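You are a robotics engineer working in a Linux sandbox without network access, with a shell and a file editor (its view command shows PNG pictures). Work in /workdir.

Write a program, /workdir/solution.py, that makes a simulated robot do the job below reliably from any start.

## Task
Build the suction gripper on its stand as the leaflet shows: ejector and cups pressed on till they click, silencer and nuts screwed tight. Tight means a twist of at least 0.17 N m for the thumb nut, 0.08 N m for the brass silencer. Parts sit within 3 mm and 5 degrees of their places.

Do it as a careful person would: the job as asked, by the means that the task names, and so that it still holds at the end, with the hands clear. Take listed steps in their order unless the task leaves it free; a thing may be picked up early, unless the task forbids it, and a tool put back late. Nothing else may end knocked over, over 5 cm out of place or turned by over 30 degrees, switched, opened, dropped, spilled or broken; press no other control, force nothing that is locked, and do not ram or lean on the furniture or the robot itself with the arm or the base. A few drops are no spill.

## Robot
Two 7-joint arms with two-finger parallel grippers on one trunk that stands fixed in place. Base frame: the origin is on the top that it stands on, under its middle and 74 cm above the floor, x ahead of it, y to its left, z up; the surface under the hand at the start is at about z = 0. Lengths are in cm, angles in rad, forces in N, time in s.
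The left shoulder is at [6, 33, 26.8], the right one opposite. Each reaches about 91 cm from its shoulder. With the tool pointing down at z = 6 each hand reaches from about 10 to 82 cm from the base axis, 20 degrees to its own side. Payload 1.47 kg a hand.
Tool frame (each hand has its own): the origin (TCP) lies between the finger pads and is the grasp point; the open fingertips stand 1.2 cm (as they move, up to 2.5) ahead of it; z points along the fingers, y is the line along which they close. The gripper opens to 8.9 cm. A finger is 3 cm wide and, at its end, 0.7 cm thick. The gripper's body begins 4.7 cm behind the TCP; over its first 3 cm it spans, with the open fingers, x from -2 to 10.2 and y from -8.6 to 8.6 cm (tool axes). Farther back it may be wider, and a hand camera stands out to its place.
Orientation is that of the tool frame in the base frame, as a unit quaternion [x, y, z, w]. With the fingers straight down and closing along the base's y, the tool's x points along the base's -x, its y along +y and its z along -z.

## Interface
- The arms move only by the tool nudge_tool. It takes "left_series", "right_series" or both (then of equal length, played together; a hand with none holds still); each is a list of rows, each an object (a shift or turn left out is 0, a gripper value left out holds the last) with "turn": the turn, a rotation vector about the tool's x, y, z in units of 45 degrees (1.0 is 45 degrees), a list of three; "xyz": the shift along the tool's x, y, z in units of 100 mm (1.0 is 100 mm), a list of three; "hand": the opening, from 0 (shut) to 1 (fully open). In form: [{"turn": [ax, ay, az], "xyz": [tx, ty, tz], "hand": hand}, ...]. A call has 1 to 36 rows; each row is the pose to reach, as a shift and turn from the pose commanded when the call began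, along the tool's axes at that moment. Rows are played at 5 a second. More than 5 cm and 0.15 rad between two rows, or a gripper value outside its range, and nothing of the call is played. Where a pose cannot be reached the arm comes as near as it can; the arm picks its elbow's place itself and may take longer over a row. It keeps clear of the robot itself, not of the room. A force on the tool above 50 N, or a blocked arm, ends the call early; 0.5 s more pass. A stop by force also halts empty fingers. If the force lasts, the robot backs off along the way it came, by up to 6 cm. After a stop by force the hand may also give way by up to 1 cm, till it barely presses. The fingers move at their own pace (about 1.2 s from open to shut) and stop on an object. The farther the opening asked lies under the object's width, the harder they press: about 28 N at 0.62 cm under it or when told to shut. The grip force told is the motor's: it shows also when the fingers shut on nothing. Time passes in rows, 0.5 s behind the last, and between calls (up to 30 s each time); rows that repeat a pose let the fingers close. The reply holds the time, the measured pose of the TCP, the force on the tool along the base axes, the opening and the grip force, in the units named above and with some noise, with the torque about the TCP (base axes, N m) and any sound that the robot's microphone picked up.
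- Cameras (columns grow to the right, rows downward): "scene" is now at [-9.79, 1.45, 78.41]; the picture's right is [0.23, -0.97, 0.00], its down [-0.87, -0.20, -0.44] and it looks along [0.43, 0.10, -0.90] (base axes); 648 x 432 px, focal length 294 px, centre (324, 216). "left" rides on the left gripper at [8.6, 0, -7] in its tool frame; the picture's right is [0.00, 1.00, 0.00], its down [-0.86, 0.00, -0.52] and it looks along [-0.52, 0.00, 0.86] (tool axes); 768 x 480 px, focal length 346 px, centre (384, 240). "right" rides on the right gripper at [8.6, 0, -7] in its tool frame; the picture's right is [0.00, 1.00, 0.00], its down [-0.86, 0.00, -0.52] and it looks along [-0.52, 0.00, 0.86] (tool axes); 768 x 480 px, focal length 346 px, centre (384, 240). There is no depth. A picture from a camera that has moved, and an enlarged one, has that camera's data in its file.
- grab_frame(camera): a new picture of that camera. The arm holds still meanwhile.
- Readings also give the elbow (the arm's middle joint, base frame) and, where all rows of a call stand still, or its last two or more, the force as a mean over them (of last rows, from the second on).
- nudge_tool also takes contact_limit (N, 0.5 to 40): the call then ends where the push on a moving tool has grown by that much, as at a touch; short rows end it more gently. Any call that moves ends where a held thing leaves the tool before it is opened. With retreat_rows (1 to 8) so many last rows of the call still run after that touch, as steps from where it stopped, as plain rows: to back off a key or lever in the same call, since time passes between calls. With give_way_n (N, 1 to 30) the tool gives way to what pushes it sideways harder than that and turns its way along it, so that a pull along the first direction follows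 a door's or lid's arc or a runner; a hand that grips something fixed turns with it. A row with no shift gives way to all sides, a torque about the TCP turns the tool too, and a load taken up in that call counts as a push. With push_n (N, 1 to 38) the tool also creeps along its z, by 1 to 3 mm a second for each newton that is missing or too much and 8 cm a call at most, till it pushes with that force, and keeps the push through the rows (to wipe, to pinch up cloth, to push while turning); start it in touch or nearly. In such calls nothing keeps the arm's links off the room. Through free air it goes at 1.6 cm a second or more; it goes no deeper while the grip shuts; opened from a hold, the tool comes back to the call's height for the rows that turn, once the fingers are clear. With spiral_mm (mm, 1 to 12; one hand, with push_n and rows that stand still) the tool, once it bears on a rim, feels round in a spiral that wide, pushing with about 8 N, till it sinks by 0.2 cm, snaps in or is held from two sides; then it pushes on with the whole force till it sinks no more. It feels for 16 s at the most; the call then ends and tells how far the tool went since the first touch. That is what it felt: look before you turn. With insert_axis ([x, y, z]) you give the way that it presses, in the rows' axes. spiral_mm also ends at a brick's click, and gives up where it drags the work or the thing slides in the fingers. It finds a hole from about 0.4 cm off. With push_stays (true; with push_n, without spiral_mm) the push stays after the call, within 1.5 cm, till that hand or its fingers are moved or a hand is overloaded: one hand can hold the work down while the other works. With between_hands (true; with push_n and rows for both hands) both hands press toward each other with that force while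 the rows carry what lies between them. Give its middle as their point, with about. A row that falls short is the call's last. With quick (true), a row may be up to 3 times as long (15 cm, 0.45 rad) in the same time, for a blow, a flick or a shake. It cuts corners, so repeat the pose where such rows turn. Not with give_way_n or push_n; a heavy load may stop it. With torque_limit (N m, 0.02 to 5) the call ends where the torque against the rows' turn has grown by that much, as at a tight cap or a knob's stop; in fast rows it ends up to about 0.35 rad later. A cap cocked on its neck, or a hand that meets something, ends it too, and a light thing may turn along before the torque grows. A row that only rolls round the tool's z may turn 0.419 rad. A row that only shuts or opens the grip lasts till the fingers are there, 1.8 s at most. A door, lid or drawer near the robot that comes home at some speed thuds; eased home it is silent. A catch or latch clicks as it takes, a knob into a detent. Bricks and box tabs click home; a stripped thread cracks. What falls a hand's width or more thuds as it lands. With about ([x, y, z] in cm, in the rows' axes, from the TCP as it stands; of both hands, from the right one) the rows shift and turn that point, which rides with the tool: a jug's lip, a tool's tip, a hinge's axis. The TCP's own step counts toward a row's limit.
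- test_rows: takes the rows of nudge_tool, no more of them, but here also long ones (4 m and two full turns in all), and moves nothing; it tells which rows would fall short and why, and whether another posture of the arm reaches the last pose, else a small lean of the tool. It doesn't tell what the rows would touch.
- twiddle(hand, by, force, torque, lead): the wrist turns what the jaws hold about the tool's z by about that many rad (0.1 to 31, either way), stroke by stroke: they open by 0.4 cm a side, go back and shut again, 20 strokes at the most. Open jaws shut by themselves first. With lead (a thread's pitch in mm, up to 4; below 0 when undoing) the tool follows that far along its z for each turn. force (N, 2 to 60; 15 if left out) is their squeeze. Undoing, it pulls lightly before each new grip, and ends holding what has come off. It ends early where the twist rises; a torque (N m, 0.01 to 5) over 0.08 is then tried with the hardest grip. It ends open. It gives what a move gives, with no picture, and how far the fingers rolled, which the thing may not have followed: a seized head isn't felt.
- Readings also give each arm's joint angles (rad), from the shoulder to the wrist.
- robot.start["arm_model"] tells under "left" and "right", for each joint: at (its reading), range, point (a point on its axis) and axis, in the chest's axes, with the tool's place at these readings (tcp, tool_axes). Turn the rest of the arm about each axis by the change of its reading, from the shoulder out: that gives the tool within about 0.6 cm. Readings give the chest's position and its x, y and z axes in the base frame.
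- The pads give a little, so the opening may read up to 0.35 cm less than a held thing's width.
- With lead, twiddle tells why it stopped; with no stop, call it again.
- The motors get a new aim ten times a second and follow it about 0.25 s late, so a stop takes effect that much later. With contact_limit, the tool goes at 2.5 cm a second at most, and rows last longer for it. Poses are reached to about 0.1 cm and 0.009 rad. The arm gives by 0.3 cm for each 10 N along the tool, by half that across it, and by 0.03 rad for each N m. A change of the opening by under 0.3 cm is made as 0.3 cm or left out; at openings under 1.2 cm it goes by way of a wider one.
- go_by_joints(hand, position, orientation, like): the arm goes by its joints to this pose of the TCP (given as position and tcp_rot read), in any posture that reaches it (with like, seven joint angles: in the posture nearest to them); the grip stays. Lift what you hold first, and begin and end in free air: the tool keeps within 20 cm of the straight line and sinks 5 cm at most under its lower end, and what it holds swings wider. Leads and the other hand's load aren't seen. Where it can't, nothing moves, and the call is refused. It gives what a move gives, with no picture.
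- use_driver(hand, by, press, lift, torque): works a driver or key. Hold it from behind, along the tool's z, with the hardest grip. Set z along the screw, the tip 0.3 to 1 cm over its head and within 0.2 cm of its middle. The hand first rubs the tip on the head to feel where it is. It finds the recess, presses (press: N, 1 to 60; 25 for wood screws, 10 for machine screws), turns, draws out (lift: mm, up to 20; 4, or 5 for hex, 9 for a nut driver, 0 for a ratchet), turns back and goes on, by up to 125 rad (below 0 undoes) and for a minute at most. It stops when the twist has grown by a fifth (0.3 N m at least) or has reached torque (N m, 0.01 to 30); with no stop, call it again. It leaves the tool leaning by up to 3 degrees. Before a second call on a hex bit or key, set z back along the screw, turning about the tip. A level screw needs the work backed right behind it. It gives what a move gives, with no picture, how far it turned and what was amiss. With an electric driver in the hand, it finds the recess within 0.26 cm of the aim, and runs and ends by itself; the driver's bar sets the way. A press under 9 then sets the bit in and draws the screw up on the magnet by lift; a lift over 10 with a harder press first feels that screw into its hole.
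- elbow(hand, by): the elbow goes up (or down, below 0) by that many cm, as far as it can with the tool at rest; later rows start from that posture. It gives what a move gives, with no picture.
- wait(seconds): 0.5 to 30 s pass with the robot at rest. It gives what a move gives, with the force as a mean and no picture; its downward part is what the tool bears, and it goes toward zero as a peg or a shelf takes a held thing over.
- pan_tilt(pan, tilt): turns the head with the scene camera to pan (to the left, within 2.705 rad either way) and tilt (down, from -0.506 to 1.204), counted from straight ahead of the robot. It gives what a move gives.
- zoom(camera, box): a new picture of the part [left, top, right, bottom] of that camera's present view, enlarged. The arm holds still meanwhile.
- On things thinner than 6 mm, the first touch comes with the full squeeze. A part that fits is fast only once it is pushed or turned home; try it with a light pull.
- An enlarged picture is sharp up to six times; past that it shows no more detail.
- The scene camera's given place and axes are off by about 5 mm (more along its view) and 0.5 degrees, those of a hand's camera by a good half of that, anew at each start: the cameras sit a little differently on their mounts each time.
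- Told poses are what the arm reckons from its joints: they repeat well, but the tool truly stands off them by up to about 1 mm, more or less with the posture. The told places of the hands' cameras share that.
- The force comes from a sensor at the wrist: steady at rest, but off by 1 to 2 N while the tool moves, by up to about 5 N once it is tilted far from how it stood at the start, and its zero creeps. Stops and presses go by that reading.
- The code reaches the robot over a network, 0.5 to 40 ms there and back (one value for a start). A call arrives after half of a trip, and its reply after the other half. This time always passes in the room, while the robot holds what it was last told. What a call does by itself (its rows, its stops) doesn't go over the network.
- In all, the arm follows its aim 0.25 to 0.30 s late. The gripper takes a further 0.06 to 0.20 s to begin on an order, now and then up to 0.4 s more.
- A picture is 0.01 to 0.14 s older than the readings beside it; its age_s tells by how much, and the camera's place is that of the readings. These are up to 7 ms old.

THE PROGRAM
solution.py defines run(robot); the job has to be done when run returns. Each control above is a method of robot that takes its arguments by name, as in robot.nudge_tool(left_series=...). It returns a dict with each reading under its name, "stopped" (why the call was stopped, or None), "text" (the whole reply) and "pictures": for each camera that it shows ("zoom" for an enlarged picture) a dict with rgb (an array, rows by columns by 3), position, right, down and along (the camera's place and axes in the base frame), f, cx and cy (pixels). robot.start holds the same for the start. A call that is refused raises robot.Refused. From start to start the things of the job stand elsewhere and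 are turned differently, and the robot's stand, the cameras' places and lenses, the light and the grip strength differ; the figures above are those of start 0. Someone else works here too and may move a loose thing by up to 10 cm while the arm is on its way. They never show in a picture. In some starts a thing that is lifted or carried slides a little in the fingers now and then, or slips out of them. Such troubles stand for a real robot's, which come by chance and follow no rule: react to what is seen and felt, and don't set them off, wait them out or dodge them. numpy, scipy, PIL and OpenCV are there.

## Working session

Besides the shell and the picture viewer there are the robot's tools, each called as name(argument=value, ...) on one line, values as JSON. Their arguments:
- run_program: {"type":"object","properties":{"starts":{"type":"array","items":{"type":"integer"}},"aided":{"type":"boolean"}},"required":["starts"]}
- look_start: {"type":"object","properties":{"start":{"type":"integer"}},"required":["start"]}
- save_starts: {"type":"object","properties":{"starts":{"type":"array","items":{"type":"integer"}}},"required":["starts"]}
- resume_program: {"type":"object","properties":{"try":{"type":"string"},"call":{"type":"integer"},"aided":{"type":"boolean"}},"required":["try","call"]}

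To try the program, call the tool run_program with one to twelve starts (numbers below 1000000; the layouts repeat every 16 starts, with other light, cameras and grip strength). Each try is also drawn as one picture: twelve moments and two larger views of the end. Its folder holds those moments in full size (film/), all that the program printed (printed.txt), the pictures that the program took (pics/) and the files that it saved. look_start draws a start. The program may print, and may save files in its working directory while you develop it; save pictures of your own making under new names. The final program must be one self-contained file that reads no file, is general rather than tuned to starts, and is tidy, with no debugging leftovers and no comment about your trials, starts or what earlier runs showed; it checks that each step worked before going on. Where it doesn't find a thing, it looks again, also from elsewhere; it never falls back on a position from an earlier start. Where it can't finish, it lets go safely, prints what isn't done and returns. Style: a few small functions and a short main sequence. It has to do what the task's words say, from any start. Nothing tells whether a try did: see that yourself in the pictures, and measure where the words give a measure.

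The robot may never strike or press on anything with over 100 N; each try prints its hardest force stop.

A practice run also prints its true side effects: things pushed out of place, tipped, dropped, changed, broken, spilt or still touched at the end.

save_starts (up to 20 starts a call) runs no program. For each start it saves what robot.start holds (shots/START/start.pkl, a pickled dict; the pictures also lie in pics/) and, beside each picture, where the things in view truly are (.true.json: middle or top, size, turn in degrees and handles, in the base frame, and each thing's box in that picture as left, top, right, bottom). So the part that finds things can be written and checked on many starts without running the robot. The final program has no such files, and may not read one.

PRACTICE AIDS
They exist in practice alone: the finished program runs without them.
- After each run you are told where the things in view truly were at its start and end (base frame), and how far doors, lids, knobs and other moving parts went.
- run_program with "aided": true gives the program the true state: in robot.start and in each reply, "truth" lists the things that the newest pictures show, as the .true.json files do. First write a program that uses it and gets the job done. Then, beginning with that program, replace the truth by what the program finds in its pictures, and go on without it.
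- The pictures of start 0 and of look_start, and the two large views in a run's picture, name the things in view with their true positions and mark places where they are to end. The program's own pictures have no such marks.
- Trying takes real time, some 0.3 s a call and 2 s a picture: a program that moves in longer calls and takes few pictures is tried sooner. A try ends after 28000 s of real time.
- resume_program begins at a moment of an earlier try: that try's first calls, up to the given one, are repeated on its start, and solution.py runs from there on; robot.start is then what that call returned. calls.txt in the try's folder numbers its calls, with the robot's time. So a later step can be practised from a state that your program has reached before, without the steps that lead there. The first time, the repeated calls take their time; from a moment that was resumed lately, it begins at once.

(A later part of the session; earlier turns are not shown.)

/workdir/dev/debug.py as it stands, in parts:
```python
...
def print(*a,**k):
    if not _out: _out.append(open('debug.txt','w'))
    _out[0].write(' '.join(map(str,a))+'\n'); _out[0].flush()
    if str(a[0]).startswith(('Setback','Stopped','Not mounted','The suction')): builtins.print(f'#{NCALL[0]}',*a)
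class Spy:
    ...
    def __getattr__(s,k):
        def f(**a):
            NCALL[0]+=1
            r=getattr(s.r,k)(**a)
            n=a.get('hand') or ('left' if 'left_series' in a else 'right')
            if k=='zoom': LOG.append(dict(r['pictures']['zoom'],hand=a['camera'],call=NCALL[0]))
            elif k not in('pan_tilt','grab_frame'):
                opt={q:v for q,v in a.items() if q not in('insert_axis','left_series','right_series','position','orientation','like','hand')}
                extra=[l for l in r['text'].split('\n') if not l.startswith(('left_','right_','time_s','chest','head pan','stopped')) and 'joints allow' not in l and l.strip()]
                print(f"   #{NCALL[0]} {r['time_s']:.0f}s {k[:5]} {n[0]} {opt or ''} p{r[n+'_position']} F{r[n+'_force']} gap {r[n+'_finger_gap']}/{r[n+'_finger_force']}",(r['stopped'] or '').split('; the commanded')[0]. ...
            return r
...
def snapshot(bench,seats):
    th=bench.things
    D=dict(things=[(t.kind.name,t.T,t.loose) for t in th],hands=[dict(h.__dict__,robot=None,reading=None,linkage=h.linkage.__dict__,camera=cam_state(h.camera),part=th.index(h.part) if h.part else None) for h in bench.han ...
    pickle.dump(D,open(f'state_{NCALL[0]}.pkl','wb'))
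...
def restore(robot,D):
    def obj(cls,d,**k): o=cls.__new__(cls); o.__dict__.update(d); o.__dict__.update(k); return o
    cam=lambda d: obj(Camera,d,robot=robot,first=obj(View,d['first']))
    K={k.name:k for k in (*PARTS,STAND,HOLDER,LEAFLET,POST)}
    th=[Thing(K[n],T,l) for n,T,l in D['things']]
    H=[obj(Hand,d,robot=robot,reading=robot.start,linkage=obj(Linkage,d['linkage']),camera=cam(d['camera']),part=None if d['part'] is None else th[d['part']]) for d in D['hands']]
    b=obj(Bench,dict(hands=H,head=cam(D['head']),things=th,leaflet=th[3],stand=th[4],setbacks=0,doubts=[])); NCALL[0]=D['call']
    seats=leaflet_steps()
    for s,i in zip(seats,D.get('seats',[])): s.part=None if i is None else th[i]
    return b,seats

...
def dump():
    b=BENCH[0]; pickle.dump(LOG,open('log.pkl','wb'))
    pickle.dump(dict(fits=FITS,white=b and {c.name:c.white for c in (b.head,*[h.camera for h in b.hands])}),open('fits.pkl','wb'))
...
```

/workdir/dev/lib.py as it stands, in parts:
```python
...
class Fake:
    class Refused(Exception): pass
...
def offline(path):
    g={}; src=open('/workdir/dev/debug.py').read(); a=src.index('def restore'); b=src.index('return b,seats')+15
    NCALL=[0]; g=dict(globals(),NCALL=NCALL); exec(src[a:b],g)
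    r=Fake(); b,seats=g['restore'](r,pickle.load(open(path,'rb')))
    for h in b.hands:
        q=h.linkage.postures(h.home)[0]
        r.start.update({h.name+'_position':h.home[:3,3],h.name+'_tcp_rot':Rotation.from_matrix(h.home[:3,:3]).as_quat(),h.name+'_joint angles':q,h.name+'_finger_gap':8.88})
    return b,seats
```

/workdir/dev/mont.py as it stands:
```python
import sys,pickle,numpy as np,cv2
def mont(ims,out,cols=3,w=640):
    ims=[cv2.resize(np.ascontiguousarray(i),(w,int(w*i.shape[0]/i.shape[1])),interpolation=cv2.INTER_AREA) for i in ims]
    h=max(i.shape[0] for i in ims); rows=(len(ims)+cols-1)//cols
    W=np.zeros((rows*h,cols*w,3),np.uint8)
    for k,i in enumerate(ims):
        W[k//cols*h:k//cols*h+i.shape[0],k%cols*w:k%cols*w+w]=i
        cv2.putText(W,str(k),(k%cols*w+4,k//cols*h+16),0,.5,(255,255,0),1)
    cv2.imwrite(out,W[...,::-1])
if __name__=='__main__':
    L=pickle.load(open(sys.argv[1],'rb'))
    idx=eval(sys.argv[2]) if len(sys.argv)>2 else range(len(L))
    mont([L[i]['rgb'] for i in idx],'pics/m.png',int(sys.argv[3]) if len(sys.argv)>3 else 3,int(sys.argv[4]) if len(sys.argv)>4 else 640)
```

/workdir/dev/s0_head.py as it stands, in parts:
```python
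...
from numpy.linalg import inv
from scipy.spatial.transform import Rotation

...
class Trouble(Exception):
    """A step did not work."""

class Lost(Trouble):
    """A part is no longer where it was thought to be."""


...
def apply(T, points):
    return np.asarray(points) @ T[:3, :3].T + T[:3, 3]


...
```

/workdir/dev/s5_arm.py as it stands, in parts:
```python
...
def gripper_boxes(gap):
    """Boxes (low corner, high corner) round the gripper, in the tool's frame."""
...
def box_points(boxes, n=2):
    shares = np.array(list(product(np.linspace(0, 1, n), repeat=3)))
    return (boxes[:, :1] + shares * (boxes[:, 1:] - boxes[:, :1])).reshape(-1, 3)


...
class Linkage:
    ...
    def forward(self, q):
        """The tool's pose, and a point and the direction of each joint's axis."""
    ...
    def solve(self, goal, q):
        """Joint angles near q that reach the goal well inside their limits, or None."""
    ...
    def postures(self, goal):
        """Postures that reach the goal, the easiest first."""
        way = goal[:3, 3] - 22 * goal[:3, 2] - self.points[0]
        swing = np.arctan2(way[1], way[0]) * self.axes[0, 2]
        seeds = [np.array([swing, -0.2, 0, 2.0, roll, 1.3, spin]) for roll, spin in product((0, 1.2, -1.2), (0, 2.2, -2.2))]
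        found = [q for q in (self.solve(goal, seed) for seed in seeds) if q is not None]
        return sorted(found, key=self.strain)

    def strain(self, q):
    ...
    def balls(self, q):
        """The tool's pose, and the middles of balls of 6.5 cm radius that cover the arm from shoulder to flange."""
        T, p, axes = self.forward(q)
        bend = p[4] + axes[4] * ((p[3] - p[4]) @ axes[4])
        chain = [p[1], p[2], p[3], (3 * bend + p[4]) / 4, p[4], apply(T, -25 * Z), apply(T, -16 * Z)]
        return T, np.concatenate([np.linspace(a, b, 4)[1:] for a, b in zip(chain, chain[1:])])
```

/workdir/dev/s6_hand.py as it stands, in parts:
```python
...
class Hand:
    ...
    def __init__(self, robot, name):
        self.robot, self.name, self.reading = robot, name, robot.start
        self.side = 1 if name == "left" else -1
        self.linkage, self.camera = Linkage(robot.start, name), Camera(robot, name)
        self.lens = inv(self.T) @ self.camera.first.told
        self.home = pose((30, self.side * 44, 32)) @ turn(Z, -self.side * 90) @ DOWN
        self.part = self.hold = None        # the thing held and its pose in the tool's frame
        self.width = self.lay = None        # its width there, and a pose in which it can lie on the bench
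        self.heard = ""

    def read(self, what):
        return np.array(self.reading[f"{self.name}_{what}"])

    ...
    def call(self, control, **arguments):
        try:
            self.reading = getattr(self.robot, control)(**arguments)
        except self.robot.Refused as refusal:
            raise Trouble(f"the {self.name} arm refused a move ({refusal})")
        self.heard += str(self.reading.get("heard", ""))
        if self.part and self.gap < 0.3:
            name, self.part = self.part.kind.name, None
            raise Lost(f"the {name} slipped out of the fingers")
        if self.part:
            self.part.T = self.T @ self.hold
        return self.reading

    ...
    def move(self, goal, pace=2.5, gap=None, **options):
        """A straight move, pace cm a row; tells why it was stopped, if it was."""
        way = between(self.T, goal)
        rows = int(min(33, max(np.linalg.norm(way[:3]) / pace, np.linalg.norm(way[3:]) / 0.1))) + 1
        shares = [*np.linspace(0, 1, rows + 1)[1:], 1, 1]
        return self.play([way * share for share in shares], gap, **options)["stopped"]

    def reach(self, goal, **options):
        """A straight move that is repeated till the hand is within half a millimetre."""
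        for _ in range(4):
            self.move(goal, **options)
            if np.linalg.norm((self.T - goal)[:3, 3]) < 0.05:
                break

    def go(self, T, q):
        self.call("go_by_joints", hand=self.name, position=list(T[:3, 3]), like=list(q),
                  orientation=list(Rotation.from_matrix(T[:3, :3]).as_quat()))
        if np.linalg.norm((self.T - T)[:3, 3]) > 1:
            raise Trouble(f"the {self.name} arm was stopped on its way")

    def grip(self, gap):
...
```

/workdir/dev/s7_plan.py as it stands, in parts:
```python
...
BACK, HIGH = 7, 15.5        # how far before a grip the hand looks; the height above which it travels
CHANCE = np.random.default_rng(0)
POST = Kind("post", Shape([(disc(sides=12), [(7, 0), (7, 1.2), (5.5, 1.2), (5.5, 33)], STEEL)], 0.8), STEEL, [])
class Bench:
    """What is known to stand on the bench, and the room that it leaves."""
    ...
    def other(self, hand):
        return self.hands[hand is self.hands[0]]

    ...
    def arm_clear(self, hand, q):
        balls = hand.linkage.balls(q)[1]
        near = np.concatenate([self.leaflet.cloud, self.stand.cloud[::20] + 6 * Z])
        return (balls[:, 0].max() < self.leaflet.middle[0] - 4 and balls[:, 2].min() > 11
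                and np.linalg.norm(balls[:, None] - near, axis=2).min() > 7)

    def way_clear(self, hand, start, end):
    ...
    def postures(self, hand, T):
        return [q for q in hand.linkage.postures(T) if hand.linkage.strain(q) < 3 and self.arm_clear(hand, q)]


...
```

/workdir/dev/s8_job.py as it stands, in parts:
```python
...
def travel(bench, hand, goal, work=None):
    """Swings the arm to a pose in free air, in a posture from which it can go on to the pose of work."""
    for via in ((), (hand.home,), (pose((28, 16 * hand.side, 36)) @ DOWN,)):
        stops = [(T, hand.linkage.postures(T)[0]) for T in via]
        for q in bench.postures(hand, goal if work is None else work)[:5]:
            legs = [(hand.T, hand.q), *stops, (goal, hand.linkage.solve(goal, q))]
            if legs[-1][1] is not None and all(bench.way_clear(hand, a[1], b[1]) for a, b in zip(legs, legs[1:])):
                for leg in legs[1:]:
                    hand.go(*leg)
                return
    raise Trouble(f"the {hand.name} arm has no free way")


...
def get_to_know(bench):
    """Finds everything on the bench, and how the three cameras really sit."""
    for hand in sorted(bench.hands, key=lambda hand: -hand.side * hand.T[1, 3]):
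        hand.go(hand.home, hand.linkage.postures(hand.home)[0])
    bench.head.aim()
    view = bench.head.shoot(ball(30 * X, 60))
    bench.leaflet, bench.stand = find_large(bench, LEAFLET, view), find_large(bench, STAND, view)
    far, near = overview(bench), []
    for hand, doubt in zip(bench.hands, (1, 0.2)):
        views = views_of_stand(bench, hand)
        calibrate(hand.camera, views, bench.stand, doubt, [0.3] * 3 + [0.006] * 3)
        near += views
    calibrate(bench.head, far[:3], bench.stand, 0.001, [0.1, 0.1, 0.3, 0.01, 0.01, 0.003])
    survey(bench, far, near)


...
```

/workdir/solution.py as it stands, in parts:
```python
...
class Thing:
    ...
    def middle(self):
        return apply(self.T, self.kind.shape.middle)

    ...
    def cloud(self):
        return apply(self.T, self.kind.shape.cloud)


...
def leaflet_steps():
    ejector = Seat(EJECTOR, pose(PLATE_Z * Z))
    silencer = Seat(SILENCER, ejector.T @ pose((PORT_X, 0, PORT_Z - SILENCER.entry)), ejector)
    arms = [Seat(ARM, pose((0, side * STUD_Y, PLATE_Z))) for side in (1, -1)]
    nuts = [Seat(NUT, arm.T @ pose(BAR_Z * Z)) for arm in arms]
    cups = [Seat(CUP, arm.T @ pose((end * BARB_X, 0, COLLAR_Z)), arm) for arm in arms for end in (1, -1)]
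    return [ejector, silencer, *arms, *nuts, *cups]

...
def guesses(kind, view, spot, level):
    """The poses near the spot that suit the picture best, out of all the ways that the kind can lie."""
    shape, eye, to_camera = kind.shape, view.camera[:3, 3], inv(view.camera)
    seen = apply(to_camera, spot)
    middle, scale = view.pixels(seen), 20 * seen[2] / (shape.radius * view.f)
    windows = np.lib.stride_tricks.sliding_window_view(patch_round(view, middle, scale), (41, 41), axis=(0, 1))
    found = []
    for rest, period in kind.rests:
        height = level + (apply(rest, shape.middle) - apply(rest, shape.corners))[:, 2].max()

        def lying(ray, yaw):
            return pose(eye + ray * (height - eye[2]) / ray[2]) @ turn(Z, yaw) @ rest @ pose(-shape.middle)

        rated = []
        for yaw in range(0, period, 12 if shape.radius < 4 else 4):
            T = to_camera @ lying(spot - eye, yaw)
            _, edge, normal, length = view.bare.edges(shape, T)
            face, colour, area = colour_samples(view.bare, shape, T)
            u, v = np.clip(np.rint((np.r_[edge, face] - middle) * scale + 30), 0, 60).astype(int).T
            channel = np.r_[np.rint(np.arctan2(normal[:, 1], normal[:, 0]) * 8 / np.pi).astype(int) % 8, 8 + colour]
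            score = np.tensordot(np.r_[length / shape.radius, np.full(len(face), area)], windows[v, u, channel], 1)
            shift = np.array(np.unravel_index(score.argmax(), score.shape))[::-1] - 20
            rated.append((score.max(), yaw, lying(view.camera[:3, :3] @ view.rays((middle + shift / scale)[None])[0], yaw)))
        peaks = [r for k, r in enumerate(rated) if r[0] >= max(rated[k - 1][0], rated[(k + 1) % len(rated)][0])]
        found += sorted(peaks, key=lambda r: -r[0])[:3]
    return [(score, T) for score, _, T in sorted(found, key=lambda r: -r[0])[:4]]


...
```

```bash
cd /workdir/dev; cat > c8.py <<'EOF'
from lib import *
from scipy.optimize import differential_evolution
bench,seats=offline('/workdir/runs/014_start0/state_100.pkl')
R=pickle.load(open('/workdir/runs/016_start0/reach.pkl','rb'))
H={h.name:h for h in bench.hands}
data=[]
for n,T,q,t,qo in R:
    h=H[n]; o=bench.other(h); _,p,ax=o.linkage.forward(np.array(qo))
    bad='no clear posture' in t
    data.append(dict(n=n,T=T,q=q,bad=bad,t=t,balls=h.linkage.balls(q)[1],p=p,ax=ax))
print(data[0]['p'],data[0]['ax'][1],data[-1]['p'],data[-1]['ax'][1])
def segd(P,a,b):
    d=b-a; t=np.clip(((P-a[:,None])*d[:,None]).sum(2)/(d*d).sum(1)[:,None],0,1)
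    return np.linalg.norm(P-a[:,None]-t[...,None]*d[:,None],axis=2)
bad=np.array([d['bad'] for d in data]); Ts=np.array([d['T'] for d in data]); B=np.array([d['balls'] for d in data])
S=np.array([d['p'][1] for d in data]); A=np.array([d['ax'][1] for d in data]); E=np.array([d['p'][2] for d in data])
GP=box_points(gripper_boxes(6)); G=np.array([apply(T,GP) for T in Ts])
O=0*S
def margins(x):
    L,rg,rb,rp,rm,rmb,mx,mh,ru=x
    sh=np.minimum(segd(G,S-L*A,S+L*A).min(1)-rg,segd(B,S-L*A,S+L*A).min(1)-rb)
    po=segd(G,S*(1,1,0),S).min(1)-rp
    ma=np.minimum(segd(G,O+(mx,0,0),O+(mx,0,mh)).min(1)-rm,segd(B,O+(mx,0,0),O+(mx,0,mh)).min(1)-rmb)
    up=segd(B,S,E).min(1)-ru
    return np.array([sh,po,ma,up])
def loss(x):
    m=margins(x).min(0)
    return np.minimum(np.logaddexp(0,np.where(bad,m,-m)*2),6).sum()
r=differential_evolution(loss,[(0,14),(4,16),(8,20),(3,14),(2,14),(6,20),(-8,4),(15,70),(8,18)],maxiter=40,popsize=8,seed=1,polish=False)
print(r.x,r.fun); M=margins(r.x); m=M.min(0)
for thr in (0,.5,1,1.5,2): print(thr,'missed bad',(bad&(m>thr)).sum(),'lost good',(~bad&(m<=thr)).sum(),'of',bad.sum(),(~bad).sum())
for k in np.nonzero(bad&(m>0.7))[0]: d=data[k]; print(d['n'],d['T'][:3,3],d['T'][:3,2],M[:,k],d['q'],d['t'][42:90],d['t'][-70:])
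EOF
OMP_NUM_THREADS=1 timeout 550 python3 c8.py
```

```text
[[  6.    32.99  26.81]
 [  6.    32.99  26.81]
 [-11.96  24.65  48.41]
 [ -8.44  26.27  51.96]
 [ 23.16  40.84  56.69]
 [ 23.16  40.84  56.69]
 [ 30.04  44.03  46.99]] [-0.42  0.91  0.  ] [[  6.   -33.01  26.81]
 [  6.   -33.01  26.81]
 [-11.93 -24.46  48.35]
 [ -8.43 -26.08  51.91]
 [ 23.05 -40.89  56.68]
 [ 23.05 -40.89  56.68]
 [ 29.96 -44.09  46.99]] [0.43 0.9  0.  ]
[ 8.79  4.97  9.36  6.8   4.26  6.12 -4.73 21.93 12.85] 105.8537333721273
0 missed bad 26 lost good 21 of 238 662
0.5 missed bad 14 lost good 45 of 238 662
1 missed bad 4 lost good 60 of 238 662
1.5 missed bad 0 lost good 79 of 238 662
2 missed bad 0 lost good 101 of 238 662
right [21.37 30.88 20.55] [-0.  0. -1.] [ 1.    1.42 24.49  5.46] [ 1.35  0.7  -0.02  1.11  0.01  1.33  2.7 ]  the arm would meet the other arm; short by 7.2  es with the tool turned by [0.14, 0.227, 0.0] rad about the base axes)
right [20.17 35.53 16.24] [-0.  0. -1.] [ 1.58  1.2  18.02  2.53] [ 1.37  0.98 -0.    0.74  0.    1.41  2.23]  joint 1 at its end (1 is at the shoulder); shor s with the tool turned by [0.192, 0.175, 0.0] rad about the base axes)
right [ 5.03  8.71 21.04] [-0. -0. -1.] [1.34 7.19 5.65 8.78] [ 1.58 -0.15  0.01  2.26  0.    1.03  0.39]  the arm would meet the other arm; short by 4.0  s with the tool turned by [0.087, 0.244, 0.0] rad about the base axes)
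right [16.07 12.07  8.26] [ 0.66 -0.27 -0.71] [1.4  1.77 9.95 0.97] [ 1.68  0.46 -0.02  1.97 -0.72  1.23  0.89]  the arm would meet the other arm; short by 2.6  with the tool turned by [0.192, 0.122, 0.122] rad about the base axes)
left [  4.34 -14.84  20.04] [ 0. -0. -1.] [0.89 5.73 4.05 2.87] [ 1.62  0.06 -0.01  2.06  0.    1.03 -2.87] the arm would meet the other arm; short by 4.3 c  with the tool turned by [-0.262, -0.07, 0.0] rad about the base axes)
left [11.26 -0.16 19.97] [ 0.7   0.12 -0.71] [ 8.67 14.24  0.87 11.12] [ 1.85 -0.18  0.01  2.43 -0.7   1.37  0.95] the arm would meet the robot's body; short by 3. ith the tool turned by [-0.07, 0.244, -0.035] rad about the base axes)
left [3.99 0.11 4.01] [-0.7  -0.12 -0.71] [17.88 19.56  1.38 25.18] [ 1.23  0.13 -0.    2.63  1.08  0.91 -2.42] the arm would meet the robot's body; short by 4. .0 cm and 0.175 rad; no clear posture reaches the last pose from here)
left [  7.16 -16.4   16.84] [ 0.53 -0.47 -0.71] [2.05 5.16 0.86 9.13] [ 1.74  0.   -0.01  2.38 -1.24  0.68  2.74] joint 1, 7 at its end (1 is at the shoulder); sh  with the tool turned by [0.227, 0.052, 0.14] rad about the base axes)
```

```bash
cd /workdir/dev; python3 - <<'EOF'
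def sub(f,a,b,n=1):
    s=open(f).read(); assert s.count(a)>=1,(f,a); assert n==0 or s.count(a)==n,(f,a,s.count(a)); open(f,'w').write(s.replace(a,b))
sub('s5_arm.py','''        found = [q for q in (self.solve(goal, seed) for seed in seeds) if q is not None]
        return sorted(found, key=self.strain)
''','''        found = []
        for q in (self.solve(goal, seed) for seed in seeds):
            if q is not None and all(np.abs(q - other).max() > 0.15 for other in found):
                found.append(q)
        return sorted(found, key=self.strain)
''')
sub('s5_arm.py','''        return T, np.concatenate([np.linspace(a, b, 4)[1:] for a, b in zip(chain, chain[1:])])
''','''        return T, np.concatenate([np.linspace(a, b, 4)[1:] for a, b in zip(chain, chain[1:])])

    def keep_out(self, q):
        """Middles and radii of balls round the trunk and this arm's shoulder, which the other gripper may not enter."""
        _, p, axes = self.forward(q)
        rods = [(p[1] - 8.8 * axes[1], p[1] + 8.8 * axes[1], 6), (p[1] * (1, 1, 0), p[1], 7.8), (p[1], p[2], 8.5),
                ((-4.7, 0, 0), (-4.7, 0, 22), 5.3)]
        return np.concatenate([np.linspace((*a, radius), (*b, radius), 9) for a, b, radius in rods])
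''')
sub('s6_hand.py','''        self.part = self.hold = None ''','''        self.home_q = self.linkage.postures(self.home)[0]
        self.keep_out = self.linkage.keep_out(self.home_q)
        self.part = self.hold = None ''')
sub('s6_hand.py','''        try:
            self.reading = getattr(self.robot, control)(**arguments)
        except self.robot.Refused as refusal:
            raise Trouble(f"the {self.name} arm refused a move ({refusal})")
''','''        try:
            self.reading = getattr(self.robot, control)(**arguments)
        except self.robot.Refused as refusal:
            raise Refused(f"the {self.name} arm refused a move ({refusal})")
''')
sub('s6_hand.py','''        self.call("go_by_joints", hand=self.name, position=list(T[:3, 3]), like=list(q),
                  orientation=list(Rotation.from_matrix(T[:3, :3]).as_quat()))
        if np.linalg.norm((self.T - T)[:3, 3]) > 1:
            raise Trouble(f"the {self.name} arm was stopped on its way")
''','''        """Swings the arm by its joints; tells whether the robot found a way."""
        try:
            self.call("go_by_joints", hand=self.name, position=list(T[:3, 3]), like=list(q),
                      orientation=list(Rotation.from_matrix(T[:3, :3]).as_quat()))
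        except Refused:
            return False
        if np.linalg.norm((self.T - T)[:3, 3]) > 1:
            raise Trouble(f"the {self.name} arm was stopped on its way")
        return True
''')
sub('s0_head.py','''class Lost(Trouble):''','''class Refused(Trouble):
    """The robot would not make a move."""


class Lost(Trouble):''')
sub('s7_plan.py','''        balls = hand.linkage.balls(q)[1]
        near = np.concatenate([self.leaflet.cloud, self.stand.cloud[::20] + 6 * Z])
        return (balls[:, 0].max() < self.leaflet.middle[0] - 4 and balls[:, 2].min() > 11
                and np.linalg.norm(balls[:, None] - near, axis=2).min() > 7)
''','''        """Whether the arm keeps off the wall, the bench, the leaflet, the stand and the parked arm."""
        T, balls = hand.linkage.balls(q)
        near, out = np.r_[self.leaflet.cloud, self.stand.cloud[::20] + 6 * Z], self.other(hand).keep_out
        return (balls[:, 0].max() < self.leaflet.middle[0] - 4 and balls[:, 2].min() > 11 and cdist(balls, near).min() > 7
                and (cdist(balls, out[:, :3]) > out[:, 3] + 4.4).all() and (cdist(apply(T, HULL), out[:, :3]) > out[:, 3]).all())
''')
sub('s7_plan.py','CHANCE = ','HULL = box_points(gripper_boxes(6))\nCHANCE = ')
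sub('s0_head.py','from scipy.spatial.transform','from scipy.spatial.distance import cdist\nfrom scipy.spatial.transform')
sub('s8_job.py','''                for leg in legs[1:]:
                    hand.go(*leg)
                return
''','''                if all(hand.go(*leg) for leg in legs[1:]):
                    return
''')
sub('s8_job.py','hand.go(hand.home, hand.linkage.postures(hand.home)[0])','hand.go(hand.home, hand.home_q)')
sub('debug.py','''    b=obj(Bench''','''    for h in H: h.home_q=h.linkage.postures(h.home)[0]; h.keep_out=h.linkage.keep_out(h.home_q); h.heard=''
    b=obj(Bench''')
sub('debug.py','''            r=getattr(s.r,k)(**a)
''','''            try: r=getattr(s.r,k)(**a)
            except s.Refused as e:
                NCALL[0]-=1; print('   REFUSED',k,a.get('hand'),np.array(a.get('position',0)),np.array(a.get('like',0)),e); raise
''')
EOF
cat > c9.py <<'EOF'
from lib import *
bench,seats=offline('/workdir/runs/014_start0/state_100.pkl')
R=pickle.load(open('/workdir/runs/016_start0/reach.pkl','rb'))
H={h.name:h for h in bench.hands}
c=np.zeros((2,2),int)
for n,T,q,t,qo in R:
    h=H[n]; out=bench.other(h).keep_out; T,balls=h.linkage.balls(q)
    ok=(cdist(balls, out[:, :3]) > out[:, 3] + 4.4).all() and (cdist(apply(T, HULL), out[:, :3]) > out[:, 3]).all()
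    c[int('no clear' in t),int(ok)]+=1
print(c)
EOF
OMP_NUM_THREADS=1 timeout 550 python3 c9.py
cat > x3.py <<'EOF'

def run(robot):
    robot=Spy(robot)
    try:
        bench=Bench(robot); BENCH[0]=bench; get_to_know(bench); snapshot(bench,leaflet_steps())
    finally: dump()
EOF
cat s[0-9]_*.py debug.py x3.py > ../solution.py
```

```text
[[ 56 606]
 [235   3]]
```

run_program(starts=[1,2,3,4,5,6,7,8])

```text
start 1: the program ran to its end; ended at 55 s after 36 calls; force stops 0; side effects: none; picture: runs/017_start1/film.png
truly, at the start (base frame, cm): cup arm middle [43.8, -5.7, 2.6], turned 2.0 degrees; cup arm middle [24.0, 13.3, 2.6], turned -170.0 degrees; thumb nut middle [45.6, 15.1, 0.8], turned 72.0 degrees; suction cup middle [22.2, -6.9, 1.1], turned 110.0 degrees; suction cup middle [43.0, 5.8, 1.1], turned -15.0 degrees; thumb nut middle [40.0, 22.4, 0.8], turned -94.0 degrees; suction cup middle [25.5, -2.5, 1.1], turned -68.0 degrees; suction cup middle [34.7, -36.6, 1.9], turned -120.0 degrees; vacuum ejector middle [47.1, -24.4, 1.1], turned -23.0 degrees; brass silencer middle [29.8, -15.4, 0.8], turned -150.0 degrees; cup holder middle [29.9, -31.5, 0.7], turned -83.0 degrees; leaflet middle [69.6, -1.2, 13.3], turned -90.0 degrees
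truly, at the end (base frame, cm): cup arm middle [43.8, -5.7, 2.6], turned 2.0 degrees; cup arm middle [24.0, 13.3, 2.6], turned -170.0 degrees; thumb nut middle [45.6, 15.1, 0.8], turned 72.0 degrees; suction cup middle [22.2, -6.9, 1.1], turned 110.0 degrees; suction cup middle [43.0, 5.8, 1.1], turned -15.0 degrees; thumb nut middle [40.0, 22.4, 0.8], turned -94.0 degrees; suction cup middle [25.5, -2.5, 1.1], turned -68.0 degrees; suction cup middle [34.7, -36.6, 1.9], turned -120.0 degrees; vacuum ejector middle [47.1, -24.4, 1.1], turned -23.0 degrees; brass silencer middle [29.8, -15.4, 0.8], turned -150.0 degrees; cup holder middle [29.9, -31.5, 0.7], turned -83.0 degrees; leaflet middle [69.6, -1.2, 13.3], turned -90.0 degrees

start 2: the program ran to its end; ended at 54 s after 36 calls; force stops 0; side effects: none; picture: runs/017_start2/film.png
truly, at the start (base frame, cm): cup arm middle [30.7, 26.0, 2.6], turned 70.0 degrees; cup arm middle [31.0, 41.1, 2.6], turned -11.0 degrees; thumb nut middle [12.4, 11.9, 0.8], turned -72.0 degrees; suction cup middle [18.2, 9.3, 1.1], turned -89.0 degrees; suction cup middle [43.9, 15.7, 1.1], turned 29.0 degrees; thumb nut middle [17.4, 22.2, 0.8], turned 91.0 degrees; suction cup middle [11.9, -16.3, 1.9], turned 85.0 degrees; suction cup middle [38.1, 0.6, 1.1], turned -45.0 degrees; vacuum ejector middle [31.2, -29.8, 1.1], turned -80.0 degrees; brass silencer middle [24.7, 12.4, 1.8], turned 41.0 degrees; cup holder middle [20.9, -12.7, 0.7], turned -100.0 degrees; leaflet middle [61.2, 9.1, 13.3], turned -99.0 degrees
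truly, at the end (base frame, cm): cup arm middle [30.7, 26.0, 2.6], turned 70.0 degrees; cup arm middle [31.0, 41.1, 2.6], turned -11.0 degrees; thumb nut middle [12.4, 11.9, 0.8], turned -72.0 degrees; suction cup middle [18.2, 9.3, 1.1], turned -89.0 degrees; suction cup middle [43.9, 15.7, 1.1], turned 29.0 degrees; thumb nut middle [17.4, 22.2, 0.8], turned 91.0 degrees; suction cup middle [11.9, -16.3, 1.9], turned 85.0 degrees; suction cup middle [38.1, 0.6, 1.1], turned -45.0 degrees; vacuum ejector middle [31.2, -29.8, 1.1], turned -80.0 degrees; brass silencer middle [24.7, 12.4, 1.8], turned 41.0 degrees; cup holder middle [20.9, -12.7, 0.7], turned -100.0 degrees; leaflet middle [61.2, 9.1, 13.3], turned -99.0 degrees

start 3: the program ran to its end; ended at 56 s after 36 calls; force stops 0; side effects: none; picture: runs/017_start3/film.png
truly, at the start (base frame, cm): cup arm middle [14.1, 22.0, 2.6], turned 122.0 degrees; cup arm middle [25.1, 33.8, 2.6], turned 36.0 degrees; thumb nut middle [49.2, 13.3, 0.8], turned -166.0 degrees; suction cup middle [36.3, -22.6, 1.1], turned -118.0 degrees; suction cup middle [42.0, -15.4, 1.9], turned 78.0 degrees; thumb nut middle [49.0, 23.8, 0.8], turned -83.0 degrees; suction cup middle [12.6, -8.3, 1.1], turned -11.0 degrees; suction cup middle [20.1, 6.2, 1.1], turned -87.0 degrees; vacuum ejector middle [35.3, 0.0, 1.9], turned 69.0 degrees; brass silencer middle [42.2, 4.0, 0.8], turned -12.0 degrees; leaflet middle [66.9, 22.9, 13.3], turned -98.0 degrees; cup holder middle [37.0, -7.5, 0.7], turned -90.0 degrees
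truly, at the end (base frame, cm): cup arm middle [14.1, 22.0, 2.6], turned 122.0 degrees; cup arm middle [25.1, 33.8, 2.6], turned 36.0 degrees; thumb nut middle [49.2, 13.3, 0.8], turned -166.0 degrees; suction cup middle [36.3, -22.6, 1.1], turned -118.0 degrees; suction cup middle [42.0, -15.4, 1.9], turned 78.0 degrees; thumb nut middle [49.0, 23.8, 0.8], turned -83.0 degrees; suction cup middle [12.6, -8.3, 1.1], turned -11.0 degrees; suction cup middle [20.1, 6.2, 1.1], turned -87.0 degrees; vacuum ejector middle [35.3, 0.0, 1.9], turned 69.0 degrees; brass silencer middle [42.2, 4.0, 0.8], turned -12.0 degrees; cup holder middle [37.0, -7.5, 0.7], turned -90.0 degrees; leaflet middle [66.9, 22.9, 13.3], turned -98.0 degrees

start 4: the program did not end by itself; ended at 59 s after 36 calls; force stops 0; side effects: none; picture: runs/017_start4/film.png
truly, at the start (base frame, cm): cup arm middle [47.5, 13.7, 2.6], turned -111.0 degrees; cup arm middle [37.2, 43.1, 2.6], turned 87.0 degrees; thumb nut middle [51.4, 25.2, 0.8], turned 67.0 degrees; suction cup middle [51.1, 5.1, 1.1], turned -162.0 degrees; suction cup middle [44.3, 3.6, 1.1], turned 7.0 degrees; thumb nut middle [34.5, 26.3, 0.8], turned 20.0 degrees; suction cup middle [20.8, 16.1, 1.1], turned -21.0 degrees; suction cup middle [20.2, 4.0, 1.1], turned -35.0 degrees; vacuum ejector middle [29.1, -19.3, 1.6], turned -166.0 degrees; brass silencer middle [41.1, -2.9, 1.6], turned 113.0 degrees; cup holder middle [36.9, -10.1, 0.7], turned -76.0 degrees; leaflet middle [66.0, 6.5, 13.3], turned -93.0 degrees
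truly, at the end (base frame, cm): cup arm middle [47.5, 13.7, 2.6], turned -111.0 degrees; cup arm middle [37.2, 43.1, 2.6], turned 87.0 degrees; thumb nut middle [51.4, 25.2, 0.8], turned 67.0 degrees; suction cup middle [51.1, 5.1, 1.1], turned -162.0 degrees; suction cup middle [44.3, 3.6, 1.1], turned 7.0 degrees; thumb nut middle [34.5, 26.3, 0.8], turned 20.0 degrees; suction cup middle [20.8, 16.1, 1.1], turned -21.0 degrees; suction cup middle [20.2, 4.0, 1.1], turned -35.0 degrees; vacuum ejector middle [29.1, -19.3, 1.6], turned -166.0 degrees; brass silencer middle [41.1, -2.9, 1.6], turned 113.0 degrees; cup holder middle [36.9, -10.1, 0.7], turned -76.0 degrees; leaflet middle [66.0, 6.5, 13.3], turned -93.0 degrees

start 5: the program ran to its end; ended at 57 s after 36 calls; force stops 0; side effects: none; picture: runs/017_start5/film.png
truly, at the start (base frame, cm): cup arm middle [46.5, 4.1, 2.6], turned 119.0 degrees; cup arm middle [24.0, 18.2, 2.6], turned 84.0 degrees; thumb nut middle [27.6, 34.4, 0.8], turned -175.0 degrees; suction cup middle [20.9, -20.7, 1.1], turned -158.0 degrees; suction cup middle [21.8, -11.3, 1.1], turned 82.0 degrees; thumb nut middle [45.3, 13.5, 0.8], turned 129.0 degrees; suction cup middle [29.7, -4.9, 1.1], turned 91.0 degrees; suction cup middle [38.8, -5.2, 1.1], turned 113.0 degrees; vacuum ejector middle [49.3, -23.7, 1.1], turned 104.0 degrees; brass silencer middle [23.0, 7.4, 0.8], turned 37.0 degrees; cup holder middle [37.0, -17.5, 0.7], turned -90.0 degrees; leaflet middle [65.5, 14.9, 13.3], turned -96.0 degrees
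truly, at the end (base frame, cm): cup arm middle [46.5, 4.1, 2.6], turned 119.0 degrees; cup arm middle [24.0, 18.2, 2.6], turned 84.0 degrees; thumb nut middle [27.6, 34.4, 0.8], turned -175.0 degrees; suction cup middle [20.9, -20.7, 1.1], turned -158.0 degrees; suction cup middle [21.8, -11.3, 1.1], turned 82.0 degrees; thumb nut middle [45.3, 13.5, 0.8], turned 129.0 degrees; suction cup middle [29.7, -4.9, 1.1], turned 91.0 degrees; suction cup middle [38.8, -5.2, 1.1], turned 113.0 degrees; vacuum ejector middle [49.3, -23.7, 1.1], turned 104.0 degrees; brass silencer middle [23.0, 7.4, 0.8], turned 37.0 degrees; cup holder middle [37.0, -17.5, 0.7], turned -90.0 degrees; leaflet middle [65.5, 14.9, 13.3], turned -96.0 degrees

start 6: the program ran to its end; ended at 56 s after 36 calls; force stops 0; side effects: none; picture: runs/017_start6/film.png
truly, at the start (base frame, cm): cup arm middle [21.0, 4.9, 2.6], turned 180.0 degrees; cup arm middle [37.0, 29.0, 2.6], turned -48.0 degrees; thumb nut middle [45.1, 10.5, 0.8], turned -126.0 degrees; suction cup middle [26.1, 17.2, 1.1], turned -129.0 degrees; suction cup middle [44.8, -2.9, 1.1], turned 104.0 degrees; thumb nut middle [40.2, 17.9, 0.8], turned -97.0 degrees; suction cup middle [46.5, 3.2, 1.1], turned 120.0 degrees; suction cup middle [51.5, -12.4, 1.1], turned 54.0 degrees; vacuum ejector middle [51.3, -7.3, 1.1], turned 133.0 degrees; brass silencer middle [39.4, -29.9, 0.8], turned -136.0 degrees; cup holder middle [37.0, -17.5, 0.7], turned -90.0 degrees; leaflet middle [66.3, -2.4, 13.3], turned -91.0 degrees
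truly, at the end (base frame, cm): cup arm middle [21.0, 4.9, 2.6], turned 180.0 degrees; cup arm middle [37.0, 29.0, 2.6], turned -48.0 degrees; thumb nut middle [45.1, 10.5, 0.8], turned -126.0 degrees; suction cup middle [26.1, 17.2, 1.1], turned -129.0 degrees; suction cup middle [44.8, -2.9, 1.1], turned 104.0 degrees; thumb nut middle [40.2, 17.9, 0.8], turned -97.0 degrees; suction cup middle [46.5, 3.2, 1.1], turned 120.0 degrees; suction cup middle [51.5, -12.4, 1.1], turned 54.0 degrees; vacuum ejector middle [51.3, -7.3, 1.1], turned 133.0 degrees; brass silencer middle [39.4, -29.9, 0.8], turned -136.0 degrees; cup holder middle [37.0, -17.5, 0.7], turned -90.0 degrees; leaflet middle [66.3, -2.4, 13.3], turned -91.0 degrees

start 7: the program ran to its end; ended at 56 s after 36 calls; force stops 0; side effects: none; picture: runs/017_start7/film.png
truly, at the start (base frame, cm): cup arm middle [45.3, 4.5, 2.6], turned 164.0 degrees; cup arm middle [34.4, 19.2, 2.6], turned -115.0 degrees; thumb nut middle [43.8, 20.5, 0.8], turned 56.0 degrees; suction cup middle [48.6, -9.7, 1.1], turned 65.0 degrees; suction cup middle [21.4, -0.1, 1.1], turned -9.0 degrees; thumb nut middle [50.6, 14.8, 0.8], turned -176.0 degrees; suction cup middle [30.5, -10.3, 1.1], turned 54.0 degrees; suction cup middle [51.1, -20.8, 1.1], turned 52.0 degrees; vacuum ejector middle [27.5, -27.9, 1.7], turned 180.0 degrees; brass silencer middle [39.3, -7.4, 0.8], turned 96.0 degrees; leaflet middle [65.9, 8.7, 13.3], turned -89.0 degrees; cup holder middle [37.0, -22.5, 0.7], turned -90.0 degrees
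truly, at the end (base frame, cm): cup arm middle [45.3, 4.5, 2.6], turned 164.0 degrees; cup arm middle [34.4, 19.2, 2.6], turned -115.0 degrees; thumb nut middle [43.8, 20.5, 0.8], turned 56.0 degrees; suction cup middle [48.6, -9.7, 1.1], turned 65.0 degrees; suction cup middle [21.4, -0.1, 1.1], turned -9.0 degrees; thumb nut middle [50.6, 14.8, 0.8], turned -176.0 degrees; suction cup middle [30.5, -10.3, 1.1], turned 54.0 degrees; suction cup middle [51.1, -20.8, 1.1], turned 52.0 degrees; vacuum ejector middle [27.5, -27.9, 1.7], turned 180.0 degrees; brass silencer middle [39.3, -7.4, 0.8], turned 96.0 degrees; cup holder middle [37.0, -22.5, 0.7], turned -90.0 degrees; leaflet middle [65.9, 8.7, 13.3], turned -89.0 degrees

start 8: the program did not end by itself; ended at 56 s after 36 calls; force stops 0; side effects: none; picture: runs/017_start8/film.png
truly, at the start (base frame, cm): cup arm middle [34.8, 28.9, 2.6], turned -75.0 degrees; cup arm middle [18.0, 21.3, 2.6], turned -86.0 degrees; thumb nut middle [20.5, -1.6, 0.8], turned 29.0 degrees; suction cup middle [35.0, -23.1, 1.9], turned 128.0 degrees; suction cup middle [31.6, 17.1, 1.1], turned -106.0 degrees; thumb nut middle [33.9, 41.7, 0.8], turned 79.0 degrees; suction cup middle [44.8, -2.7, 1.1], turned 159.0 degrees; suction cup middle [45.6, -10.6, 1.1], turned -121.0 degrees; vacuum ejector middle [16.7, -11.0, 1.1], turned 29.0 degrees; brass silencer middle [37.6, 17.7, 0.8], turned -162.0 degrees; leaflet middle [60.4, 13.0, 13.3], turned -91.0 degrees; cup holder middle [32.0, -17.5, 0.7], turned -90.0 degrees
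truly, at the end (base frame, cm): cup arm middle [34.8, 28.9, 2.6], turned -75.0 degrees; cup arm middle [18.0, 21.3, 2.6], turned -86.0 degrees; thumb nut middle [20.5, -1.6, 0.8], turned 29.0 degrees; suction cup middle [35.0, -23.1, 1.9], turned 128.0 degrees; suction cup middle [31.6, 17.1, 1.1], turned -106.0 degrees; thumb nut middle [33.9, 41.7, 0.8], turned 79.0 degrees; suction cup middle [44.8, -2.7, 1.1], turned 159.0 degrees; suction cup middle [45.6, -10.6, 1.1], turned -121.0 degrees; vacuum ejector middle [16.7, -11.0, 1.1], turned 29.0 degrees; brass silencer middle [37.6, 17.7, 0.8], turned -162.0 degrees; cup holder middle [32.0, -17.5, 0.7], turned -90.0 degrees; leaflet middle [60.4, 13.0, 13.3], turned -91.0 degrees
```

```bash
cd /workdir; for s in 1 2 3 5 6 7; do echo "== $s"; grep "^find\|^calib" runs/017_start$s/debug.txt | cut -c1-210; done
```

```text
== 1
find: leaflet 3.1 [68.5 -0.9 13.3] t90; 1.7 [ 50.7 -22.1  13.2] t90 (1.1s)
find: stand 3.4 [33.7 -4.6  4.4] t0 (3.7s)
calibrate: left n4 mount [-0.12  0.46 -0.68] [ 0.7 -0.1  0.3] stand [34.13 -4.96  0.  ] yaw 179.6 tilt 0.0 share 0.10 (0.7s)
calibrate: right n4 mount [-0.16 -0.23 -0.18] [-0.1 -0.   0.4] stand [34.94 -4.99  0.  ] yaw 179.7 tilt 0.0 share 0.55 (0.4s)
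calibrate: scene n3 mount [ 0.02 -0.07  1.07] [ 0.6  0.3 -0.1] stand [34.94 -4.99  0.  ] yaw 179.7 tilt 0.0 share 0.21 (0.2s)
find: holder 6.6 [ 29.6 -31.6   0.7] t0 (1.8s)
find: cup arm 5.6 [24.  13.4  2.6] t0; 4.8 [43.8 -5.8  2.6] t1; 2.1 [22.1 13.   0.7] t94 (6.5s)
find: suction cup 7.7 [25.6 -2.2  1.1] t180; 7.7 [ 34.5 -36.8   1.9] t0; 7.5 [22.2 -6.5  1.1] t0; 6.3 [43.1  5.8  1.1] t0 (44.6s)
find: silencer 5.4 [ 29.9 -15.1   0.8] t90 (3.3s)
find: thumb nut 9.9 [40.2 22.4  0.7] t0; 9.5 [45.7 15.1  0.7] t0; 2.5 [ 48.1 -25.1   1.2] t90 (4.6s)
find: ejector 8.4 [ 47.1 -24.4   1.1] t90; 2.6 [ 26.6 -36.3   2. ] t168 (15.4s)
== 2
find: leaflet 2.7 [73.   6.9 13.3] t90; 1.5 [49.  30.5 13.3] t90 (1.1s)
find: stand 4.6 [30.9  9.8  4.4] t0; -1.1 [60.9 -4.   4.4] t0 (3.7s)
calibrate: left n4 mount [ 0.16 -0.35 -0.11] [-0.2 -0.2  0.4] stand [29.92 10.    0.  ] yaw -0.2 tilt 0.0 share 0.56 (0.6s)
calibrate: right n4 mount [-0.04 -0.23 -0.04] [-0.3 -0.2  0.2] stand [29.94 10.03  0.  ] yaw 0.0 tilt 0.0 share 0.51 (33.1s)
calibrate: scene n3 mount [-0.01  0.04  0.12] [-0.7 -0.2 -0. ] stand [29.94 10.03  0.  ] yaw 0.0 tilt 0.0 share 0.24 (0.2s)
find: holder 6.7 [ 20.8 -12.7   0.7] t0 (2.1s)
find: cup arm 5.2 [30.7 26.1  2.6] t0; 4.4 [30.9 41.2  2.6] t0; 1.8 [29.3 43.1  0.7] t93 (6.0s)
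find: suction cup 7.5 [ 11.8 -16.3   1.9] t0; 6.6 [38.   0.6  1.1] t0; 6.6 [43.7 15.7  1.1] t0; 6.1 [18.2  9.3  1.1] t0; 3.0 [54.6  5.1  1. ] t70 (11.2s)
find: silencer 3.8 [24.7 12.5  1.8] t90 (2.5s)
find: thumb nut 10.0 [12.2 12.   0.7] t0; 9.2 [17.2 22.3  0.7] t0; 3.5 [56.8 -9.4  1.2] t90 (6.0s)
find: ejector 7.1 [ 31.1 -29.9   1.1] t90; 3.2 [ 56.2 -10.7   2.6] t90 (15.4s)
== 3
find: leaflet 3.7 [66.7 23.1 13.3] t90; 2.0 [ 51.2 -18.9  13.2] t90 (0.9s)
find: stand 4.0 [34.7 15.1  4.4] t0; -2.2 [ 34.7 -11.1   4.4] t0 (3.6s)
calibrate: left n4 mount [-0.15 -0.21 -0.25] [-0.1  0.3  0.2] stand [34.97 15.01  0.  ] yaw 0.1 tilt 0.0 share 0.56 (0.7s)
calibrate: right n4 mount [-0.22  0.15 -0.27] [ 0.1 -0.   0. ] stand [35.02 14.9   0.  ] yaw 0.3 tilt 0.0 share 0.53 (0.4s)
calibrate: scene n3 mount [ 0.02  0.05 -0.13] [ 0.1  0.2 -0.2] stand [35.02 14.9   0.  ] yaw 0.3 tilt 0.0 share 0.24 (34.4s)
find: holder 7.2 [37.  -7.6  0.7] t0; 0.2 [65.1 22.2  0.7] t0 (2.5s)
find: cup arm 4.9 [25.2 33.8  2.6] t1; 4.2 [14.1 21.8  2.6] t1; 1.8 [26.8 35.   0.8] t92 (7.0s)
find: suction cup 7.9 [20.1  6.2  1.1] t1; 7.8 [ 41.9 -15.5   1.9] t0; 7.1 [12.5 -8.5  1.1] t0; 6.7 [ 36.2 -22.7   1.1] t0 (10.6s)
find: silencer 5.6 [42.3  4.1  0.8] t90 (4.2s)
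find: thumb nut 10.1 [49.1 23.9  0.8] t0; 9.2 [49.3 13.3  0.7] t1; 3.0 [33.3 -0.5  2. ] t90 (5.6s)
find: ejector 5.6 [35.4 -0.1  1.9] t91; 2.2 [ 28.5 -12.7   2. ] t169 (14.7s)
== 5
find: leaflet 4.1 [64.2 15.6 13.3] t90; 2.3 [ 49.7 -25.8  13.3] t90 (1.1s)
find: stand 5.2 [33.1  5.3  4.4] t0; 0.7 [62.4  3.2  4.4] t0 (5.6s)
calibrate: left n4 mount [-0.25 -0.2  -0.27] [0.7 0.2 0.1] stand [33.36  5.22  0.  ] yaw 0.0 tilt 0.0 share 0.12 (0.7s)
calibrate: right n4 mount [ 0.16  0.44 -0.08] [ 0.6  0.  -0.1] stand [33.94  4.94  0.  ] yaw 0.3 tilt 0.0 share 0.12 (0.5s)
calibrate: scene n3 mount [ 0.02  0.02 -0.26] [0.3 0.3 0.1] stand [33.94  4.94  0.  ] yaw 0.3 tilt 0.0 share 0.25 (0.2s)
find: holder 7.9 [ 35.9 -17.5   0.7] t0; 0.6 [60.7 13.6  0.7] t0 (2.2s)
find: cup arm 5.0 [22.8 18.2  2.6] t0; 3.9 [46.7  6.   2.5] t0; 2.4 [24.6 21.8  0.8] t95 (40.4s)
find: suction cup 7.0 [ 21.7 -11.9   1.1] t0; 6.9 [38.6 -5.9  1.1] t1; 6.8 [29.5 -5.6  1.1] t0; 6.7 [ 19.9 -20.9   1.1] t0; 1.6 [39.6 12.2  1.2] t180 (10.8s)
find: silencer 4.8 [21.9  7.4  0.8] t90; 4.6 [23.3  9.2  0.8] t90 (2.9s)
find: thumb nut 10.7 [26.3 34.4  0.7] t0; 9.9 [44.1 13.5  0.7] t0; 3.5 [ 55.9 -19.4   1.2] t90 (5.7s)
find: ejector 7.7 [ 48.3 -23.7   1.1] t90; 2.4 [ 55.9 -18.8   2.6] t90 (14.8s)
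== 6
find: leaflet 3.6 [66.7 -2.3 13.3] t90; 2.1 [51.6 37.2 13.3] t90 (1.1s)
find: stand 4.0 [34.8  5.1  4.4] t0 (3.5s)
calibrate: left n4 mount [-0.32  0.56 -0.19] [-0.2 -0.   0.1] stand [34.91  5.08  0.  ] yaw -0.0 tilt 0.0 share 0.52 (0.7s)
calibrate: right n4 mount [ 0.38 -0.25 -0.32] [ 0.1  0.2 -0.2] stand [34.99  4.94  0.  ] yaw 0.1 tilt 0.0 share 0.53 (0.4s)
calibrate: scene n3 mount [-0.02  0.04 -0.2 ] [ 0.   0.2 -0.2] stand [34.99  4.94  0.  ] yaw 0.1 tilt 0.0 share 0.21 (0.2s)
find: holder 9.2 [ 36.7 -17.4   0.7] t0; 1.2 [65.3 13.9  0.7] t0 (2.3s)
find: cup arm 4.9 [21.1  4.9  2.6] t0; 3.2 [36.8 29.   2.6] t1; 2.5 [19.1  4.9  0.7] t94 (4.6s)
find: suction cup 6.6 [44.8 -2.9  1.1] t0; 6.5 [26.1 17.1  1.1] t0; 5.4 [ 51.4 -12.3   1.1] t0; 5.2 [46.4  3.2  1.1] t0 (11.0s)
find: silencer 5.4 [ 39.3 -29.8   0.8] t90 (3.7s)
find: thumb nut 9.1 [45.1 10.5  0.7] t0; 9.0 [40.2 17.9  0.7] t0; 2.7 [59.6 18.1  1.2] t90 (5.5s)
find: ejector 7.2 [51.1 -7.2  1.1] t91; 1.6 [21.2 -0.5  2.6] t90 (13.5s)
== 7
find: leaflet 3.6 [65.8  8.7 13.2] t90; 2.3 [ 51.8 -31.8  13.2] t90 (0.9s)
find: stand 3.5 [34.8 -0.2  4.4] t0; 0.1 [63.  -5.6  4.4] t0 (3.0s)
calibrate: left n4 mount [-0.15  0.08 -0.1 ] [ 0.3 -0.3  0.2] stand [35.04  0.18  0.  ] yaw -0.4 tilt 0.0 share 0.54 (0.6s)
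calibrate: right n4 mount [ 0.17 -0.08  0.48] [ 0.3 -0.1 -0.1] stand [35.04 -0.02  0.  ] yaw -0.0 tilt 0.0 share 0.63 (0.5s)
calibrate: scene n3 mount [ 0.02  0.03 -0.12] [ 0. -0.  0.] stand [35.04 -0.02  0.  ] yaw -0.0 tilt 0.0 share 0.22 (0.2s)
find: holder 8.5 [ 37.1 -22.5   0.7] t0; 0.8 [66.3 -6.   0.7] t0 (1.6s)
find: cup arm 4.8 [45.3  4.5  2.6] t1; 4.7 [34.2 19.3  2.6] t1; 1.7 [42.7  6.5  1.7] t94 (7.8s)
find: suction cup 7.8 [48.7 -9.6  1.1] t1; 7.4 [ 30.6 -10.3   1.1] t0; 6.4 [21.4 -0.1  1.1] t0; 5.6 [ 51.2 -20.8   1.1] t0 (43.0s)
find: silencer 4.3 [39.4 -7.5  0.8] t90 (2.4s)
find: thumb nut 9.5 [43.9 20.5  0.7] t0; 9.2 [50.7 14.8  0.7] t0; 2.9 [59.5 29.   1.2] t90 (5.0s)
find: ejector 5.2 [ 27.4 -27.9   1.9] t88; 2.1 [60.3 30.   1.2] t168 (16.4s)
```

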